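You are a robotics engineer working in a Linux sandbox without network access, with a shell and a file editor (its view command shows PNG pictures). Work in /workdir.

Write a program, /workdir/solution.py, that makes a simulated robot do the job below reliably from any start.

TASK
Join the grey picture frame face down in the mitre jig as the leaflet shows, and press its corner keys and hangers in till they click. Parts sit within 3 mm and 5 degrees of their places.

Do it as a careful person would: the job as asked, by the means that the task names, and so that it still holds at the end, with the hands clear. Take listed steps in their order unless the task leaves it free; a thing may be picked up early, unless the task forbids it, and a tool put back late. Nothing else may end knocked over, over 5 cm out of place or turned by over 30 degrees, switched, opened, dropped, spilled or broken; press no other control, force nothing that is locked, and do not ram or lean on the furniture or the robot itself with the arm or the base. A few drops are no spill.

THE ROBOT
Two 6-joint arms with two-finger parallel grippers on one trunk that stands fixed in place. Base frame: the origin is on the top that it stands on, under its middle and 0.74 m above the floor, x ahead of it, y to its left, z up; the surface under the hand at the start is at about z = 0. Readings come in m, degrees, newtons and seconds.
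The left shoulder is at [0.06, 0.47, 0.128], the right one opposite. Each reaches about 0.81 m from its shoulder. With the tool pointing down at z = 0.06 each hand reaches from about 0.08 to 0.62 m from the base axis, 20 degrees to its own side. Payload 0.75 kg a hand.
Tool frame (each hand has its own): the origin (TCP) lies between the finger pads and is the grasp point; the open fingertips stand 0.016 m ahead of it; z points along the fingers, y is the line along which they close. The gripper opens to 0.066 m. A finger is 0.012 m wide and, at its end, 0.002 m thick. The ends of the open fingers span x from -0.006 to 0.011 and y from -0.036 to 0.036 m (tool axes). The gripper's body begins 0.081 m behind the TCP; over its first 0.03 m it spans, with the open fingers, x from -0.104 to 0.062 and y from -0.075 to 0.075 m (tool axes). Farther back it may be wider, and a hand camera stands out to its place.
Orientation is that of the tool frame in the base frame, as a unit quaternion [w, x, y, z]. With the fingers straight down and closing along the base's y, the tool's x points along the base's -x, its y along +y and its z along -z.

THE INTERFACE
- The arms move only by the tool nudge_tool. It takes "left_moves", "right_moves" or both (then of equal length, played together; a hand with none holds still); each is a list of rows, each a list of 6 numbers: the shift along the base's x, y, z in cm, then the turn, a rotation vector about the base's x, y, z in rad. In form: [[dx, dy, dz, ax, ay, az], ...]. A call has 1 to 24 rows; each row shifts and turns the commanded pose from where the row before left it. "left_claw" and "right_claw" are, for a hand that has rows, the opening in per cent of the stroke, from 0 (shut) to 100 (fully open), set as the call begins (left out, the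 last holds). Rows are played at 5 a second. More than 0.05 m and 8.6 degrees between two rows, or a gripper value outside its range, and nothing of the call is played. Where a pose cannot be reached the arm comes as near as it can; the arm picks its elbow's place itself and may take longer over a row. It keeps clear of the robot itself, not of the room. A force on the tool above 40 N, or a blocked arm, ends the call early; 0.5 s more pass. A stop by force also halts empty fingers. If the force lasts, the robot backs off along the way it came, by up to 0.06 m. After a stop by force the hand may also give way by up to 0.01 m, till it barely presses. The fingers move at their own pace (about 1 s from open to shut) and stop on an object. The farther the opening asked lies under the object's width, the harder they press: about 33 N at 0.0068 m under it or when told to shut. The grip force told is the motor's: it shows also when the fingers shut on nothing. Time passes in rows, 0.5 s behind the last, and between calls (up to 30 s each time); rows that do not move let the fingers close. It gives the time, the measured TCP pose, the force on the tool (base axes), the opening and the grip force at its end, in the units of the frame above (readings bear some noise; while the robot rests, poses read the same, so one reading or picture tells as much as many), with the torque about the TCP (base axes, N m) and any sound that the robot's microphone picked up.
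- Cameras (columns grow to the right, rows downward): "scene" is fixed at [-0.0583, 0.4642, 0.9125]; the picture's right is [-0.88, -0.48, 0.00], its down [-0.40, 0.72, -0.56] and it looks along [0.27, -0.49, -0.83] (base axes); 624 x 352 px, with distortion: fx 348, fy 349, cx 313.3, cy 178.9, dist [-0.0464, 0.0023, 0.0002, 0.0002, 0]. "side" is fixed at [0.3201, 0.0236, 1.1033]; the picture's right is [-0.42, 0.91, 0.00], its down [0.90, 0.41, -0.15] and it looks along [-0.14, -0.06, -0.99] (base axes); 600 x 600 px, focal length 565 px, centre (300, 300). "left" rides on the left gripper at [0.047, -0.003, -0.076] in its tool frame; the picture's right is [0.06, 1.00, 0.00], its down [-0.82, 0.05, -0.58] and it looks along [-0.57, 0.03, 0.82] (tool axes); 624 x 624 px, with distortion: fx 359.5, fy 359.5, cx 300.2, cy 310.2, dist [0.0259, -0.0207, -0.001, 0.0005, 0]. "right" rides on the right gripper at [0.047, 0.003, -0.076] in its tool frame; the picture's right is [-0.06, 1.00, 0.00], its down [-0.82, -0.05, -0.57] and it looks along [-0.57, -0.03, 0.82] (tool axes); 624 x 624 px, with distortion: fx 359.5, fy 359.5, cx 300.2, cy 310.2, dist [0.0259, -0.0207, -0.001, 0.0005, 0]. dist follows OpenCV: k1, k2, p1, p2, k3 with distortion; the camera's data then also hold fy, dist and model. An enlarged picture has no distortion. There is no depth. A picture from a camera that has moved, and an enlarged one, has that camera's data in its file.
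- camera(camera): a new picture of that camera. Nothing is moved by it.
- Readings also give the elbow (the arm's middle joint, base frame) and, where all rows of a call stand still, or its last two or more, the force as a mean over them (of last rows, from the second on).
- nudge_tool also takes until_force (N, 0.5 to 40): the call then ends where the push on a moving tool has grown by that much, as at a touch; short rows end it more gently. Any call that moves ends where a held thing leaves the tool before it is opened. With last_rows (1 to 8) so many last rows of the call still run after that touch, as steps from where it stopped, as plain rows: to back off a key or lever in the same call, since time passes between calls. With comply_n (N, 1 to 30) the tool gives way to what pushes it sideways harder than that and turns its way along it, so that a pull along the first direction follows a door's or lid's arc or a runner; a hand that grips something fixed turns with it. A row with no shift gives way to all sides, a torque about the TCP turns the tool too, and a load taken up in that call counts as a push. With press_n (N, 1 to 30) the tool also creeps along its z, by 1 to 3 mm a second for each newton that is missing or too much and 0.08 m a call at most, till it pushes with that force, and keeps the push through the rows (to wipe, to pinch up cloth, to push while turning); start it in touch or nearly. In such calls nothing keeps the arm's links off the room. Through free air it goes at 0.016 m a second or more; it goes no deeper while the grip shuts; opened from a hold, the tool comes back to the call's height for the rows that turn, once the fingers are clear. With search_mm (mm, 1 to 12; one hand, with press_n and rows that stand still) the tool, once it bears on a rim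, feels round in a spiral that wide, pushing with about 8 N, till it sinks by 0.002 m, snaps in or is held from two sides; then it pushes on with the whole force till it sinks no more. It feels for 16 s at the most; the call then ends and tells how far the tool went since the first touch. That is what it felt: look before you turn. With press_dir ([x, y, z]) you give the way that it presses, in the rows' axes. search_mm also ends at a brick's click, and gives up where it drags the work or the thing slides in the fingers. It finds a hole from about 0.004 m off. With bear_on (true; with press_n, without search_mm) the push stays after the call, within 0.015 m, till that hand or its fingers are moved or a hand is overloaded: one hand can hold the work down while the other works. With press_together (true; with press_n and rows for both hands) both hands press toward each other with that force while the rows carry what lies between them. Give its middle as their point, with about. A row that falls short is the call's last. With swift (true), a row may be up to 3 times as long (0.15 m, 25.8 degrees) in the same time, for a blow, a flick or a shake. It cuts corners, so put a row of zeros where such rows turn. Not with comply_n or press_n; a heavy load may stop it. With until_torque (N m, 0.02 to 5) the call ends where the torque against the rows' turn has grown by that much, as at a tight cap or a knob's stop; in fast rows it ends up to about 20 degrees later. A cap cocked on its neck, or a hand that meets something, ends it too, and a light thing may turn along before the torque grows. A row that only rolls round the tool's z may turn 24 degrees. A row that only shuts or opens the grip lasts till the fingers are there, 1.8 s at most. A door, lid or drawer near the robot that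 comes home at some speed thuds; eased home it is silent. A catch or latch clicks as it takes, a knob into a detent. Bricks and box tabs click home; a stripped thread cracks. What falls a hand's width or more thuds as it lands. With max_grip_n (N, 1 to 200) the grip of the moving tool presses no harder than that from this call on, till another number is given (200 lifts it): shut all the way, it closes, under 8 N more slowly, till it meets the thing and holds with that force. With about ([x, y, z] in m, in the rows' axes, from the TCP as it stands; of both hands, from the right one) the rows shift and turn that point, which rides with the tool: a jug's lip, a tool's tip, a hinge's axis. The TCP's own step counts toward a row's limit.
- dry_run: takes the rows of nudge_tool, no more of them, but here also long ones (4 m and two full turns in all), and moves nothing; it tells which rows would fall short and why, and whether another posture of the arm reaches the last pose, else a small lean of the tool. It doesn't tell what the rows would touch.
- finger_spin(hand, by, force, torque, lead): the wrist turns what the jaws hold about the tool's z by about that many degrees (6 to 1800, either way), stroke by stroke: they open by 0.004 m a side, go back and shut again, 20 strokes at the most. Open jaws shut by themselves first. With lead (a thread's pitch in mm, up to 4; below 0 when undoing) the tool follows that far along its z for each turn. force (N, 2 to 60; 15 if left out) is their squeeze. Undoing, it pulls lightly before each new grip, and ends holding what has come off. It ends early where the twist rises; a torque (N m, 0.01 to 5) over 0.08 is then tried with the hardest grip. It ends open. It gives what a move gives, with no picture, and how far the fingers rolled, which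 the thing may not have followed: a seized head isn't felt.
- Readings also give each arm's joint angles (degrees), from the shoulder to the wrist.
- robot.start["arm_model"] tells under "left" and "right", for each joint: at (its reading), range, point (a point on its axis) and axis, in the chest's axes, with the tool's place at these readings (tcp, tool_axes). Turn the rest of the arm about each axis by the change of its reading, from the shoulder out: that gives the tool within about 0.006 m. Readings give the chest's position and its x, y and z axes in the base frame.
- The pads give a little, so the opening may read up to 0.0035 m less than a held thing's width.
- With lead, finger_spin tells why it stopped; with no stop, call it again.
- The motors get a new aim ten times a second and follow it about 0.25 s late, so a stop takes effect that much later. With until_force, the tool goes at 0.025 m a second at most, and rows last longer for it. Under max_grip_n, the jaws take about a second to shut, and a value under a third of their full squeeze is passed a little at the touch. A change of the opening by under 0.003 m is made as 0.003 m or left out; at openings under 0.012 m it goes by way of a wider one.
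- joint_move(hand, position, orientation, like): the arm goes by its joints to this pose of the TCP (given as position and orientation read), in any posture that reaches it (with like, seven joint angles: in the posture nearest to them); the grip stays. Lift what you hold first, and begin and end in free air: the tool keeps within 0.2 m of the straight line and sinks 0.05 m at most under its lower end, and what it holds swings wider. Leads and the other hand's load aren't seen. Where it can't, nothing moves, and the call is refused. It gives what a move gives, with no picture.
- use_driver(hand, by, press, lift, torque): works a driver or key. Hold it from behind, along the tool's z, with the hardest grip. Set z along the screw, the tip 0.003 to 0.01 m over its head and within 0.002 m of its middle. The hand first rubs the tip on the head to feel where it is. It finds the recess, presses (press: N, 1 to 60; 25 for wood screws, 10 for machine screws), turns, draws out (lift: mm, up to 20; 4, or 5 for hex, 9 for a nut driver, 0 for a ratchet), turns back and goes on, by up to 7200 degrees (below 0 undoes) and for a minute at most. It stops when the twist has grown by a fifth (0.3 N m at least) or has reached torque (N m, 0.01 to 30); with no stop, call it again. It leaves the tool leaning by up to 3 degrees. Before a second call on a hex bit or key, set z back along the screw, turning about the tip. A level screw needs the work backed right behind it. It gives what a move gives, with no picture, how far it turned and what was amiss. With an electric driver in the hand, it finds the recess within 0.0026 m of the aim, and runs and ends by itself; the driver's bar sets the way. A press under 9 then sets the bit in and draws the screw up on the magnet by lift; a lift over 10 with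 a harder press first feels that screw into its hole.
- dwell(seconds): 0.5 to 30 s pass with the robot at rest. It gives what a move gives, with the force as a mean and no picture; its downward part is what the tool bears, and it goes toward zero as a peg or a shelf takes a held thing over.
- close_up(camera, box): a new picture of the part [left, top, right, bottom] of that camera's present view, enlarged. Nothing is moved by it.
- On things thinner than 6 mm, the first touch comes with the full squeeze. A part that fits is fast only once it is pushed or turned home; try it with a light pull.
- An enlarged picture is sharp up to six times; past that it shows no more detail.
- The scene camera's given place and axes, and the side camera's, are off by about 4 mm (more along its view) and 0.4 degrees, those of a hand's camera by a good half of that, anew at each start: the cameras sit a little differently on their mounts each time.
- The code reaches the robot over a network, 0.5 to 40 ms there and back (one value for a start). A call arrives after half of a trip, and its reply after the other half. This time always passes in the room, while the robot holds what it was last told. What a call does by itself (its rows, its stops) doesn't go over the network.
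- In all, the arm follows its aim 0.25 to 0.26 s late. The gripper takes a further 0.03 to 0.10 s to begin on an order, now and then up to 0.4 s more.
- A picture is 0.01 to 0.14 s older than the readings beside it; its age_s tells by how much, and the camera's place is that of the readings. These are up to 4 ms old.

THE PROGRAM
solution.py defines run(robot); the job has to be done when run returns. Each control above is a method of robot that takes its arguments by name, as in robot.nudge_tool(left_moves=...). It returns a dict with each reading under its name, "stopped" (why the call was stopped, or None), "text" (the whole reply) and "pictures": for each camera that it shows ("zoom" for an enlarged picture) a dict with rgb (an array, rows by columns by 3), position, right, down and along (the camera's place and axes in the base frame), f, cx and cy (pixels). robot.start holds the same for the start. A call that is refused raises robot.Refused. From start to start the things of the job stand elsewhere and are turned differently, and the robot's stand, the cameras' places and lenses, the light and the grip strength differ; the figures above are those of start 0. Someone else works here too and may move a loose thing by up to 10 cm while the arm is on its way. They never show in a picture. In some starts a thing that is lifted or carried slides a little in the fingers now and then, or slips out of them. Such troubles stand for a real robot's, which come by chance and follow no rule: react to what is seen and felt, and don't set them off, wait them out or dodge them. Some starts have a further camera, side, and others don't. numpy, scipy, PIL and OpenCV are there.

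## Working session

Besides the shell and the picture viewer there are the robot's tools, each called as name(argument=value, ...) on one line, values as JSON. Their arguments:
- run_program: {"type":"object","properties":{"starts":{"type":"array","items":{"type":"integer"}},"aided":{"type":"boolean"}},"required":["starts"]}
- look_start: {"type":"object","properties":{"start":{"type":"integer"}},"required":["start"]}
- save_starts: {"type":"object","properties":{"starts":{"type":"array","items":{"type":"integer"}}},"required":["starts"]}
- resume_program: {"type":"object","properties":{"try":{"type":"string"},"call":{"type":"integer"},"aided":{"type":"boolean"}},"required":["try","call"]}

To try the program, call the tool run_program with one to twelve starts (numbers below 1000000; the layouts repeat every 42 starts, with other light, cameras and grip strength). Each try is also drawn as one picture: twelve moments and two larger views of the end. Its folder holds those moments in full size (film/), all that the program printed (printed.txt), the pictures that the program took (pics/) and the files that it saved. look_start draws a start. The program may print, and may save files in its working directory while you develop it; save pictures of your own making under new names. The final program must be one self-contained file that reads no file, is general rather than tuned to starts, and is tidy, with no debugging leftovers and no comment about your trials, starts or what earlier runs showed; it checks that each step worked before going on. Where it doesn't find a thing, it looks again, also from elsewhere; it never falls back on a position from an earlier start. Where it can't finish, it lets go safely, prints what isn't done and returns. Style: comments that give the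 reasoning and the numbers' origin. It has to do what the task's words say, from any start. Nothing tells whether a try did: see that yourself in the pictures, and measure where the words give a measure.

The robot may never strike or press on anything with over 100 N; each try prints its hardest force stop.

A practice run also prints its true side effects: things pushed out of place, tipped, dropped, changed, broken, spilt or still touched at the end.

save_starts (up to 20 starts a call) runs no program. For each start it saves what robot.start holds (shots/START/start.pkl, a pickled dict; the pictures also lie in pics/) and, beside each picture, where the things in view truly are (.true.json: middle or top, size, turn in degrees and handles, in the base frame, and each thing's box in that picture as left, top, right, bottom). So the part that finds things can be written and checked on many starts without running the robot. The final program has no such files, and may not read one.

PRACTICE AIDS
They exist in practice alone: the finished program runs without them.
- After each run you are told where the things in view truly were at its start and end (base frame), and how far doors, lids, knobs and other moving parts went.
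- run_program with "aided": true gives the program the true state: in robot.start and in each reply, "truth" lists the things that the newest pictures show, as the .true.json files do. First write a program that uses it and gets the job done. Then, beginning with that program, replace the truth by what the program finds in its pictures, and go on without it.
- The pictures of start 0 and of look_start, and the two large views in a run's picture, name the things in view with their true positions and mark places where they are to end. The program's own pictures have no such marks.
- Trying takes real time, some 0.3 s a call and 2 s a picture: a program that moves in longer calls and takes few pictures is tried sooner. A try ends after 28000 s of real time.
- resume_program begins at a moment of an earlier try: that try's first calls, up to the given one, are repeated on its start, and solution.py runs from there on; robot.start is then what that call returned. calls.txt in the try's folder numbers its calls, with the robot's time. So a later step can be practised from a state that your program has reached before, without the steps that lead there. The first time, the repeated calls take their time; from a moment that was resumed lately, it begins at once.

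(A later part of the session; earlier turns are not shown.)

```bash
cd /workdir; cat src/40_chain* src/45_cal* src/47_relief* src/50_arm* src/55_search*
```

```text
# ----------------------------------------------------------------------------- an arm's geometry

class Chain:
    """Waist, shoulder, elbow and a three-axis wrist, sized from the robot's own description.

    The left arm is the right one's mirror image; here the angles of both count the same way."""

    def __init__(self, start, side):
        model = start["arm_model"][side]
        _, shoulder, _, elbow, _, wrist, _ = np.array(model["point"])
        self.shoulder = shoulder + start["chest position"]
        self.upper, self.fore = norm(elbow - shoulder), norm(wrist - elbow)
        self.hand = norm(model["tcp"] - wrist)
        # The upper arm is cranked: at a reading of zero it leans forward by this much.
        outward = np.cross(model["axis"][1], Z) @ (elbow - shoulder)
        self.crank = np.arctan2(outward, (elbow - shoulder)[2]) - model["at"][1] * DEG
        self.limits = np.delete(model["range"], 2, axis=0) * DEG

    def links(self, q):
        """The tool's pose at joint angles q (one set or many), the elbow's place and the wrist's."""
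        waist = about(Z, q[..., 0])
        elbow = self.shoulder + (waist @ about(Y, q[..., 1] + self.crank))[..., 2] * self.upper
        forearm = waist @ about(Y, q[..., 1] + q[..., 2])
        wrist = elbow + forearm[..., 2] * self.fore
        R = forearm @ about(Z, q[..., 3]) @ about(Y, q[..., 4]) @ about(Z, q[..., 5])
        return pose(wrist + R[..., 2] * self.hand, R), elbow, wrist

    def forward(self, q):
        return self.links(q)[0]

    def joints(self, T, least=16):
        """The elbow-up angles for a tool pose (or many). Where that is too far, the elbow stays bent by
        least degrees: once straight, it may fold the wrong way."""
        x, y, z = np.moveaxis(T[..., :3, 3] - T[..., :3, 2] * self.hand - self.shoulder, -1, 0)
        bend = np.arccos(np.clip((x * x + y * y + z * z - self.upper ** 2 - self.fore ** 2)
                                 / (2 * self.upper * self.fore), -1, np.cos(least * DEG)))
        lean = np.arctan2(np.hypot(x, y), z) - np.arctan2(self.fore * np.sin(bend),
                                                          self.upper + self.fore * np.cos(bend))
        waist = np.arctan2(y, x)
        W = (about(Z, waist) @ about(Y, lean + bend)).swapaxes(-1, -2) @ T[..., :3, :3]
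        return np.stack([waist, lean - self.crank, bend + self.crank, np.arctan2(W[..., 1, 2], W[..., 0, 2]),
                         np.arccos(np.clip(W[..., 2, 2], -1, 1)), np.arctan2(W[..., 2, 1], -W[..., 2, 0])], -1)

    def within(self, q):
        return np.clip(q, self.limits[:, 0] + 3 * DEG, self.limits[:, 1] - 3 * DEG)

    def leverage(self, q):
        """How far (m) the arm's weight hangs out from the shoulder, the elbow and two wrist axes."""
        T, elbow, wrist = self.links(q)
        outward = about(Z, q[..., 0])[..., 0]
        forearm = about(Z, q[..., 0]) @ about(Y, q[..., 1] + q[..., 2])
        pitch_axis = (forearm @ about(Z, q[..., 3]))[..., 1]
        hang = 0.09 * T[..., :3, 2]
        turning = np.cross(hang, -Z)
        return np.stack([((wrist + hang / 2 - self.shoulder) * outward).sum(-1),
                         ((wrist + hang / 2 - elbow) * outward).sum(-1),
                         (turning * forearm[..., 2]).sum(-1), (turning * pitch_axis).sum(-1)], -1)

    def strain(self, q):
        """A cost for postures near a limit or a straight wrist, infinite at them, and for a stretched arm,
        whose elbow turns small errors of the aim into large ones of height."""
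        room = np.minimum(np.minimum(q - self.limits[:, 0], self.limits[:, 1] - q).min(-1), q[..., 4] - 12 * DEG)
        bend = q[..., 2] - self.crank
        cost = (10 * DEG / np.maximum(room, DEG)) ** 2 + (28 * DEG / np.maximum(bend, DEG)) ** 4
        return np.where((room > 6 * DEG) & (bend > 19 * DEG), cost, np.inf)


# ----------------------------------------------------------------------------- where the cameras truly are

class Calibration:
    """A Kalman filter over each arm's errors and the place (x, y, yaw) of each landmark.

    An arm's errors are an offset of each joint, a sag under its own weight, the camera's seat on
    its mount, and a small wander for all else, which is forgotten as the hand moves on."""

    WANDER = np.r_[[0.5 * MM] * 3, [0.12 * DEG] * 3]
    DOUBT = np.r_[[3 * DEG] * 5, 5 * DEG, [3 * DEG] * 4, [2.5 * MM] * 3, [0.4 * DEG] * 3, WANDER]
    LANDMARK_DOUBT = [30 * MM, 30 * MM, 8 * DEG]
    # What is tried where a landmark fits badly: a handicap, and by how many mm the arm may be further
    # off than thought and the landmark may have been pushed.
    SURPRISES = (0, 0, 0), (0.1, 2, 1.5), (0.25, 2, 15)

    def __init__(self, chains):
        size = len(self.DOUBT)
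        self.chains = chains
        self.slots = {side: slice(k * size, (k + 1) * size) for k, side in enumerate(chains)}
        self.state, self.doubt = np.zeros(size * len(chains)), np.tile(self.DOUBT, len(chains))
        self.seen_from = {}
        self.forget()

    def forget(self):
        """Keeps the estimates as a first guess, so that the same pictures can be gone through again."""
        self.cov = np.diag(self.doubt ** 2)

    def add(self, name, T):
        self.slots[name] = slice(len(self.state), len(self.state) + 3)
        self.state = np.r_[self.state, T[:2, 3], np.arctan2(T[1, 0], T[0, 0])]
        self.doubt = np.r_[self.doubt, self.LANDMARK_DOUBT]
        self.cov = block_diag(self.cov, np.diag(np.square(self.LANDMARK_DOUBT)))

    def landmark(self, name, state=None):
        x, y, yaw = (self.state if state is None else state)[self.slots[name]]
        return pose((x, y, 0), about(Z, yaw))

    def _errors(self, side, q, state):
        """What has to be added to the joint readings q, and the camera's pose in the tool's frame."""
        own = state[self.slots[side]]
        sag = own[6:10] * self.chains[side].leverage(q + own[:6])
        return own[:6] + sag @ np.eye(6)[1:5], MOUNTS[side] @ motion(own[10:16] + own[16:])

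    def camera(self, side, q, state=None):
        offsets, mount = self._errors(side, q, self.state if state is None else state)
        return self.chains[side].forward(q + offsets) @ mount

    def joints(self, side, camera):
        """The readings at which the camera has this pose (or many)."""
        q = true = self.chains[side].joints(camera @ inv(self._errors(side, np.zeros(6), self.state)[1]))
        for _ in range(2):
            q = true - self._errors(side, q, self.state)[0]
        return q

    def move(self, side, q):
        """Lets the wander fade: to a third over 0.1 m, with a radian counting as 0.2 m."""
        T = self.chains[side].forward(q)
        way = difference(T, self.seen_from.get(side, T))
        kept = np.exp(-(norm(way[:3]) + 0.2 * norm(way[3:])) / 0.1)
        wander = np.arange(self.slots[side].stop - 6, self.slots[side].stop)
        self.state[wander] *= kept
        self.cov[wander] *= kept
        self.cov[:, wander] *= kept
        self.cov[wander, wander] += (1 - kept ** 2) * self.WANDER ** 2
        self.seen_from[side] = T

    def expect(self, side, q, name, fixed):
        """For each surprise: its handicap, the landmark's pose in the camera's frame and its covariance,
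        its gain on the state, and the state's covariance. A camera that another landmark has just fixed
        is not to blame for a surprise."""
        def seen(state):
            return inv(self.camera(side, q, state)) @ self.landmark(name, state)
        T, H = seen(self.state), np.zeros((6, len(self.state)))
        for k in np.r_[self.slots[side], self.slots[name]]:
            H[:, k] = difference(seen(self.state + 1e-5 * (np.arange(len(self.state)) == k)), T) / 1e-5
        for handicap, wander, push in self.SURPRISES:
            extra = np.zeros(len(self.state))
            extra[self.slots[side]][-6:-3] = 0 if fixed else wander * MM
            extra[self.slots[name]] = push * MM, push * MM, 0.3 * push * DEG
            doubt = self.cov + np.diag(extra ** 2)
            cov = H @ doubt @ H.T + spread(0.3, 0.1)
            yield handicap, T, cov, np.linalg.solve(cov, H @ doubt).T, doubt

    def correct(self, expected, fit):
        _, T, cov, gain, doubt = expected
        self.state = self.state + gain @ difference(fit.T, T)
        self.cov = doubt - gain @ (cov - fit.cov) @ gain.T
        self.cov = (self.cov + self.cov.T) / 2


# ----------------------------------------------------------------------------- what is in the way

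class Relief:
    """The height of what stands on the table, on a 2 mm grid."""

    CELL, CORNER, SIZE = 2 * MM, np.array([-0.2, -0.85]), (500, 850)

    def __init__(self, things):
        self.heights = {0: np.zeros(self.SIZE, np.float32)}
        for shape, T in things:
            for corners, faces in zip(shape.solids, shape.faces):
                corners, normals = apply(T, corners), faces[:, :3] @ T[:3, :3].T
                covered = np.zeros(self.SIZE, np.uint8)
                cv2.fillConvexPoly(covered, cv2.convexHull(self.cells(corners)[:, ::-1].copy()), 1)
                i, j = np.nonzero(covered)
                flat, up = np.c_[i, j] * self.CELL + self.CORNER, normals[:, 2] > 0.05
                top = (normals[up] @ T[:3, 3] - faces[up, 3] - flat @ normals[up, :2].T) / normals[up, 2]
                top = np.clip(top.min(1), corners[:, 2].min(), corners[:, 2].max())
                self.heights[0][i, j] = np.maximum(self.heights[0][i, j], top)

    def cells(self, points):
        cells = ((points[..., :2] - self.CORNER) / self.CELL).round().astype(np.int32)
        return np.clip(cells, 0, np.int32(self.SIZE) - 1)

    def under(self, points, margin=0):
        """The greatest height within margin (mm) of each point; with a negative margin, the least."""
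        if margin not in self.heights:
            disc = cv2.getStructuringElement(cv2.MORPH_ELLIPSE, (abs(margin) + 1,) * 2)
            self.heights[margin] = (cv2.dilate if margin > 0 else cv2.erode)(self.heights[0], disc)
        cells = self.cells(points)
        return self.heights[margin][cells[..., 0], cells[..., 1]]

    def clearance(self, poses, points, margin):
        """How high the lowest of the points stays above the relief, at each pose."""
        points = apply(poses, points)
        return (points[..., 2] - self.under(points, margin)).min(-1)


WEDGE, BODY = Shape(finger(1)[:1], 3), Shape(HAND_BODY, 22)


def hand_points(opening):
    """Points on the hand's edges: those on the fingers' wedges, closest near the tips, and the rest."""
    near = WEDGE.points[:, 2] > -14 * MM
    tips, rest = (np.vstack(points) + Y * opening / 2 for points in (
        (WEDGE.corners, WEDGE.points[near], WEDGE.points[~near][::3]), (np.multiply(finger(1)[1], MM),)))
    return np.vstack([tips, tips * [1, -1, 1]]), np.vstack([rest, rest * [1, -1, 1], BODY.corners, BODY.points])


# ----------------------------------------------------------------------------- moving an arm

# The hand pointing straight down, with its camera towards the robot.
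DOWN = np.diag([-1.0, 1.0, -1.0])
HAND = np.eye(4)


def outlet(hand):
    """The steepest way up that runs along the jaws' faces, so that they clear what lies between them."""
    return unit(Z - hand[2, 1] * hand[:3, 1])


class Arm:
    """One arm. Friction leaves each joint a dead band, which every move takes up beforehand."""

    # How far the shoulder, the elbow and two wrist joints hang under their aims for each m of leverage,
    # fitted to where long moves end.
    DROOP = np.array([2.9, 1.0, 4.0, 4.0]) * DEG
    SUBSETS = np.array(list(itertools.product((1, 0), repeat=6))[:-1])

    def __init__(self, robot, side, calibration):
        self.robot, self.side, self.calibration = robot, side, calibration
        self.chain = calibration.chains[side]
        self.tips = inv(MOUNTS[side]) @ TIP  # the hand's frame in the camera's
        self.slack = np.zeros(6)  # how far each joint's aim lies beyond where it stands
        self.load, self.width = None, 0  # the part in the fingers, and the opening at which they met it
        self.table = None  # the table top's tones in this arm's camera
        self.clicked = self.short = False  # whether a click was heard, and whether a row fell short
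        self.blocked = []  # postures that the robot could not take without meeting itself
        self.read(robot.start)

    def read(self, reply):
        w, *axis = reply[self.side + "_orientation"]
        tool = pose(reply[self.side + "_position"], Rotation.from_quat([*axis, w]).as_matrix())
        self.q = self.chain.joints(tool, least=2)
        if abs(abs(reply[self.side + "_joint angles"][3]) - self.q[2] / DEG) > 4: say('  ELBOW', reply[self.side + "_joint angles"], self.q / DEG)  #DBG
        self.opening = reply[self.side + "_opening"]
        self.force = np.array(reply[self.side + "_contact_force"])

    def camera(self, q=None):
        return self.calibration.camera(self.side, self.q if q is None else q)

    def hand(self, q=None):
        return self.camera(q) @ self.tips

    def joints(self, hand):
        return self.calibration.joints(self.side, hand @ inv(self.tips))

    def view(self, picture):
        """The picture as a view from where the arm now stands, with the fingers blanked out."""
        view = View(picture)
        view.arm, view.q, view.pose, view.table = self, self.q, self.camera(), self.table
        view.valid[view.silhouette([solid * MM for solid in fingers(self.opening)], self.tips, 5)] = 0
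        return view

    def find_fingers(self, pictures):
        """Measures where the open fingers stand in front of the camera.

        Taking each pixel's brightest over several pictures leaves them dark on a light ground."""
        view = View(dict(pictures[0], rgb=np.max([picture["rgb"] for picture in pictures], axis=0)))
        wedges = Shape(fingers(self.opening)[::2], 1)
        view.valid *= view.silhouette([wedges.points[wedges.points[:, 2] > -32 * MM]], self.tips, 15)
        dark = np.clip((self.table[0] - 0.5 - view.tones[..., 0]) * 2, 0, 1)
        fit = fit_edges(view, wedges, self.tips, spread(3, 0.3, inv(self.tips)), mask=cv2.GaussianBlur(dark, (0, 0), 1))
        say('    fingers', self.side, '%.2f' % fit.score, difference(fit.T, self.tips) / np.r_[[MM] * 3, [DEG] * 3])  #DBG
        self.tips = fit.T

    def jacobian(self, local):
        """The change of the frame local (given in the hand's frame) for a turn of each joint."""
        now = self.hand() @ local
        return np.array([difference(T @ local, now) for T in self.hand(self.q + 1e-5 * np.eye(6))]).T / 1e-5

    def band(self, q):
        """Half of each joint's dead band, measured by small moves; the shoulder's grows with its load."""
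        return np.array([0.19, 0.55 + 1.3 * self.chain.leverage(q)[0], 0.3, 0.14, 0.2, 0.16]) * DEG

    def strain(self, q):
        return self.chain.strain(q) + sum(8 * np.exp(-(norm(q - other) / (25 * DEG)) ** 2) for other in self.blocked)
< truncated lines 287-293 >
...)[:3, 3], rotvec(B[:3, :3] @ A[:3, :3].T)]
            count = 1 + int(max(norm(row[:3]) / 4.5, norm(row[3:]) / (8 * DEG)))
            rows += [(row / count).tolist()] * count
        rows += [[0.0] * 6] * 2
        claw = {} if opening is None else {self.side + "_claw": float(np.clip(100 * opening / STROKE, 0, 100))}
        for first in range(0, len(rows), 24):
            stopped = self.nudge(rows[first:first + 24], **claw)
            if stopped:
                raise Trouble(f"the {self.side} arm was {stopped}")

    def nudge(self, rows, **options):
        reply = self.robot.nudge_tool(**{self.side + "_moves": rows}, **options)
        self.read(reply)
        self.clicked |= any(sound in str(reply.get("heard")) for sound in ("snap", "click"))
        self.short |= "out of reach" in reply["text"]
        hear(reply)  #DBG
        if reply["stopped"]:
            self.slack = np.zeros(6)
        return reply["stopped"]

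    def drive(self, path, opening=None, learn=0.5):
        """Takes the joints along a path, each with the lead that gets it over its dead band.

        The share learn of the miss is put down to a shift of the bands, which is given; the rest is chance."""
        start, band = self.q, self.band(path[-1])
        aims, lead = [start + self.slack], np.clip(self.slack, -band, band)
        for last, goal in zip([start, *path], path):
            lead = np.where(abs(goal - last) > 0.01 * DEG, np.sign(goal - last) * band, lead)
            aims.append(goal + lead)
        self.short = False
        self.play(aims, opening)
        # Where a row falls short, the aim stays behind with the hand.
        shift = max(learn, self.short) * (path[-1] - self.q)
        self.slack = aims[-1] - self.q - shift
        if self.short: say('  SHORT', (self.hand(path[-1]) - self.hand())[:3, 3] / MM, self.q / DEG)  #DBG
        if self.short and norm((self.hand(path[-1]) - self.hand())[:3, 3]) > 7 * MM:
            self.blocked.append(path[-1])
            raise Trouble(f"the {self.side} arm can't reach that pose")
        return shift

    def grip(self, opening):
        start = self.q
        self.play([start], opening)
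        for _ in range(4):
            before = self.opening
            self.play([start])
            if abs(self.opening - before) < 0.2 * MM:
                break
        self.slack = self.slack + start - self.q

    def settle(self, local, goal, tolerance, tries=8, learn=0.5):
        """Brings the frame local (in the hand's frame) to goal, within six tolerances (mm, degrees).

        Each aim is some 0.4 mm and 0.1 degrees off by chance, which a joint left in its dead band doesn't
        follow, so each step uses the joints that promise the least error. If the aim runs 8 mm (10 N)
        ahead of the hand, something is in the way and the push is taken back. Gives the error left."""
        scale, pushed = np.r_[[MM] * 3, [DEG] * 3], np.zeros(6)
        for attempt in range(tries + 1):
            error = difference(goal, self.hand() @ local) / scale
            J = self.jacobian(local) / scale[:, None]
            say('      settle', attempt, error, '%.1f' % norm(J[:3] @ pushed), self.force)  #DBG
            if norm(J[:3] @ pushed) > 8:
                self.slack = self.slack + pushed
                self.drive([self.q], learn=0)
                break
            if (abs(error) < tolerance).all() or attempt == tries:
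                break
            chance = np.c_[np.linalg.inv(self.jacobian(HAND)) * scale * np.repeat([0.4, 0.1], 3), 0.12 * np.diag(self.band(self.q))]
            J, wanted = J / np.c_[tolerance] * self.SUBSETS[:, None], error / tolerance
            steps = np.linalg.pinv(J) @ wanted * self.SUBSETS
            cost = norm((J @ steps[..., None])[..., 0] - wanted) ** 2 + ((J @ chance) ** 2).sum((1, 2))
            step = steps[cost.argmin()] if norm(error[:3]) < 12 else self.joints(goal @ inv(local)) - self.q
            pushed += self.drive([self.q + step], learn=learn)
        return error

    def lift(self, height, way=Z):
        steps = np.linspace(0, height, 2 + int(height / (10 * MM)))[1:]
        self.drive(self.chain.within(self.joints(shifted(self.hand(), np.outer(steps, way)))))

    def twist(self, point, rise):
        """Turns to and fro nine times about the upright through point, rising as it goes."""
        turns = np.radians(np.tile([10, 20, 30, 20, 10, 0, -10, -20, -30, -20, -10, 0], 9))
        way = pose(point + np.outer(np.linspace(0, rise, len(turns)), Z), about(Z, turns)) @ pose(-point) @ self.hand()
        self.drive(self.chain.within(self.joints(way)))

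    def seek(self):
        """Feels in a 4 mm spiral for the holes under the part that is held, then pushes it in with 22 N,
        which with the joints' friction stays short of the stop at 40 N."""
        start = self.hand()  #DBG
        self.nudge([[0.0] * 6] * 4, press_n=22, search_mm=4, press_dir=[0, 0, -1])
        self.slack = np.zeros(6)
        say('  seek', (self.hand() - start)[:3, 3] / MM, self.force, self.clicked)  #DBG

    def press(self):
        """Pushes straight down till it has clicked and lies firm, or with 35 N: a push fit takes up to 25 N
        and the joints' friction the rest. The soft arm adds 1 to 3 N for each mm that its aim goes lower.

        Tells whether the full force was reached."""
        self.clicked, start = False, self.hand()
        self.drive([self.joints(shifted(start, -3 * MM * Z))], learn=0)
        aim = self.q + self.slack
        down = self.joints(shifted(self.hand(), -3 * MM * Z)) - self.joints(self.hand())
        try:
            while self.force[2] < (20 if self.clicked else 35) and (start - self.hand())[2, 3] < 16 * MM:
                self.play([aim, aim := aim + down])
                say('      press', (self.hand() - start)[:3, 3] / MM, self.force, self.clicked)  #DBG
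                if norm(aim - self.q) > 20 * norm(down):
                    break
        except Trouble:
            return True
        firm = self.force[2] >= 35
        self.play([aim, self.q])
        self.slack = np.zeros(6)
        return firm

    def points(self, opening):
        """Points all over the hand and what it holds."""
        held = [apply(self.load.T, self.load.shape.corners), apply(self.load.T, self.load.shape.points[::4])] \
            if self.load else []
        return np.vstack([*hand_points(opening), *held])

    def crowding(self, points):
        """A cost for each set of the hand's points near the camera pole or the arm's own turret. The robot
        stops them some 15 mm from the one's axis and 85 mm from the other's."""
        turret = (points - self.chain.shoulder) * [1, 1, 0] + np.maximum(points - self.chain.shoulder, 0) * Z
        room = np.minimum(norm(points[..., :2]) - 15 * MM, norm(turret) - 85 * MM).min(-1)
        return np.clip(8 - room / (2.5 * MM), 0, 20)

    def travel(self, goal, relief, opening=None):
        """Straight up, over the relief with 20 mm to spare, and straight down to the hand pose goal."""
        end = self.joints(goal)
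        way = self.hand(np.linspace(self.q, end, 30))
        length = norm(np.diff(way[:, :3, 3], axis=0)).sum()
        turn = sum(angle(inv(A) @ B) for A, B in zip(way, way[1:]))
        way = self.hand(np.linspace(self.q, end, 2 + int(max(length / (30 * MM), turn / (6.5 * DEG)))))
        points = np.vstack([self.points(self.opening), *hand_points(opening or self.opening)])
        heights, raised = way[:, 2, 3], way
        for _ in range(3):  # the joints' limits bend a raised path, which may then have to go higher still
            heights = heights - np.minimum(relief.clearance(raised, points, 20) - 20 * MM, 0)
            heights = np.minimum(np.maximum.accumulate(heights), np.maximum.accumulate(heights[::-1])[::-1])
            path = self.chain.within(self.joints(shifted(way, np.outer(heights - way[:, 2, 3], Z))))
            raised = self.hand(path)
        rise, fall = heights[0] - way[0, 2, 3], heights[-1] - way[-1, 2, 3]
        if rise > MM:
            self.lift(rise)
        self.drive(path[1:], opening, 0.8)
        if fall > MM:
            steps = np.linspace(fall, 0, 2 + int(fall / (15 * MM)))[1:]
            self.drive(self.chain.within(self.joints(shifted(goal, np.outer(steps, Z)))))

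    def viewpoint(self, point, distance, relief, avoid, side):
        """A hand pose that shows point between the open fingers, from as near the direction side as is easy.

        It keeps away from the camera poses in avoid. Gives its cost too."""
        outward = unit((point - self.chain.shoulder) * [1, 1, 0])
        R = (about(np.cross(outward, Z), np.radians([0, 15, 30, 45]))[:, None, None]
             @ about(Z, np.radians(np.arange(0, 360, 20)))[:, None]
             @ about(Y, np.radians([-10, 5, 20])) @ DOWN).reshape(-1, 3, 3)
        sight = unit(self.tips[:3, 3] - 0.01 * Y)
        hands = pose(point - R @ apply(inv(self.tips), sight * distance), R)
        q = self.joints(hands)
        slant = np.arccos(np.minimum(-R @ self.tips[:3, :3].T @ sight @ side, 1))
        cost = self.strain(q) + (slant / (25 * DEG)) ** 2 + 0.15 * norm(q - self.q) + 0.1 * q[:, 5] ** 2
        points = self.points(STROKE)
        cost += np.where(relief.clearance(hands, points, 20) < 20 * MM, np.inf, self.crowding(apply(hands, points)))
        for camera in avoid:
            other = camera @ self.tips
            apart = norm((hands - other)[:, :3, 3]) / 0.1 + norm((hands - other)[:, :3, 1])
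            cost += 2 * np.exp(-apart ** 2)
        return hands[np.argmin(cost)], cost.min()


# ----------------------------------------------------------------------------- finding a shape in a picture

GRID = np.stack(np.meshgrid(np.arange(0.02, 0.66, 2 * MM), np.arange(-0.62, 0.62, 2 * MM), [0.0],
                            indexing="ij"), -1)[:, :, 0]


def top_view(view, image, height):
    """The image as it lies on a level plane, on a 2 mm grid over the table; zero where it is unseen."""
    return sample(image, view.project(apply(inv(view.pose), GRID + Z * height)))


def table_tones(views):
    """The table top's tones: it has the commonest hue among the brighter pixels around the work."""
    near = (abs(GRID[..., 0] - 0.265) < 0.165) & (abs(GRID[..., 1]) < 0.5)
    tones = np.vstack([top_view(view, view.tones, 0)[near & (top_view(view, view.valid, 0) > 0)] for view in views])
    tones = tones[tones[:, 0] > np.median(tones[:, 0]) - 0.2]
    counts, red, yellow = np.histogram2d(tones[:, 1], tones[:, 2], 120, [(-0.6, 0.6), (-0.4, 0.8)])
    i, j = np.unravel_index(cv2.GaussianBlur(counts, (0, 0), 2).argmax(), counts.shape)
    return np.median(tones[norm(tones[:, 1:] - (red[i], yellow[j]) - 0.005) < 0.04], axis=0)


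def stencil(shape, T):
    """The footprint of shape at T, about the origin, as +1, with a 6 mm rim of -1/2 around it."""
    half = int(norm(apply(T, shape.corners)[:, :2]).max() / (2 * MM)) + 4
    image = np.zeros((2 * half + 1,) * 2, np.float32)
    for corners in shape.solids[:shape.count]:
        cells = (apply(T, corners)[:, 1::-1] / (2 * MM) + half) * 8
        cv2.fillConvexPoly(image, cv2.convexHull(cells.round().astype(np.int32)), 1, shift=3)
    return 1.5 * image - 0.5 * cv2.dilate(image, np.ones((7, 7)))


def guesses(view, colour, height, rests, free):
    """Places where the free pixels of a colour match a footprint, as (shape, pose), the best first.

    rests lists the shapes and their attitudes. Scores count the area that is explained, so a
    long shape beats a short one that would fit inside it."""
    signed = top_view(view, (2 * view.mask(colour) - 1) * free, height)
    least = 0.2 * (stencil(*rests[-1]) > 0).sum()
    cells = np.argwhere(cv2.medianBlur(signed, 3) > 0)
    if len(cells) < least:
        return []
    rim = int(rests[0][0].radius / (2 * MM))
    window = tuple(map(slice, np.maximum(cells.min(0) - rim, 0), cells.max(0) + rim))
    signed, places, found = signed[window], GRID[window], []
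    for shape, T in rests:
        score = cv2.filter2D(signed, -1, stencil(shape, T), borderType=cv2.BORDER_CONSTANT)
        peaks = (score == cv2.dilate(score, np.ones((15, 15)))) & (score > least)
        found += [(s, shape, shifted(T, place)) for s, place in zip(score[peaks], places[peaks])]
    return [(shape, T) for _, shape, T in sorted(found, key=lambda guess: -guess[0])]


def hole_guesses(view, free):
    """Poses of a moulding that may lie any way up, from pairs of dark spots; the best first.

    Its end holes lie about level, so their spacing tells their height; the roll about them is tried out."""
    soft = cv2.GaussianBlur(view.tones[..., 0], (0, 0), 2.5)
    xx, xy, yy = (cv2.Sobel(soft, -1, 2 - k, k) for k in range(3))
    # An upright face takes on the table's hue, so the spots need only be near grey.
    grey = cv2.dilate(cv2.blur(view.mask("grey") * free, (5, 5)), np.ones((41, 41))) > 0.7
    pit = (xx + yy - np.hypot(xx - yy, 2 * xy)) * free * grey
    spots = np.argwhere((pit == cv2.dilate(pit, np.ones((9, 9)))) & (pit > 0.12))
    spots = spots[np.argsort(-pit[tuple(spots.T)])[:12], ::-1]
    eye, rays, found = view.pose[:3, 3], view.rays(spots) @ view.pose[:3, :3].T, []
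    for (a, b), shape in itertools.product(itertools.permutations(rays / -rays[:, 2:], 2), LENGTHS.shapes):
        depth = norm(shape.holes[0] - shape.holes[1]) / norm(a - b)
        for roll in range(-120, 121, 15) if -15 * MM < eye[2] - depth < 75 * MM else ():
            R = about(Z, np.arctan2(*(a - b)[1::-1])) @ about(X, roll * DEG)
            T = pose(eye + depth * a - R @ shape.holes[0], R)
            if R[:, 2] @ unit(a + b) < -0.2:
                found.append((outline_match(view, shape, inv(view.pose) @ T, "grey")[0], shape, T))
    return [(shape, T) for match, shape, T in sorted(found, key=lambda guess: -guess[0]) if match > 0.15]


def outline_match(view, shape, T, colour, covers=()):
    """How well the colour ends at the outline of shape (from -1 to 1), and the share of it in sight."""
    index, pixels, normals = visible_edges(view, shape, T, covers, outline=True)
    outer = ~shape.rim[index]
    if outer.sum() < 8:
        return 0.0, 0.0
    inside, outside = (sample(view.mask(colour), (pixels + step * normals)[outer, None]) for step in (-2.5, 3))
    return (inside - outside).mean(), len(index) / len(shape.edges(inv(T)[:3, 3], outline=True)[0])


def identify(view, shape, T):
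    """Which moulding of that length lies at T, by its holes; None if they aren't all plain to see."""
    drilled, plain = (m for _, m, _ in MOULDINGS if m.radius == shape.radius)
    pixels = view.project(apply(T, drilled.holes[:, None] + np.outer([0, -8, 8], X * MM)))
    bright = sample(view.tones, pixels)[..., 0]
    dark = bright[:, 1:].min(1) - bright[:, 0] > 0.3
    if view.shows(pixels.reshape(-1, 2)).all() and dark[:2].all() and dark[2] == dark[3]:
        return drilled if dark[2] else plain
    return None
```

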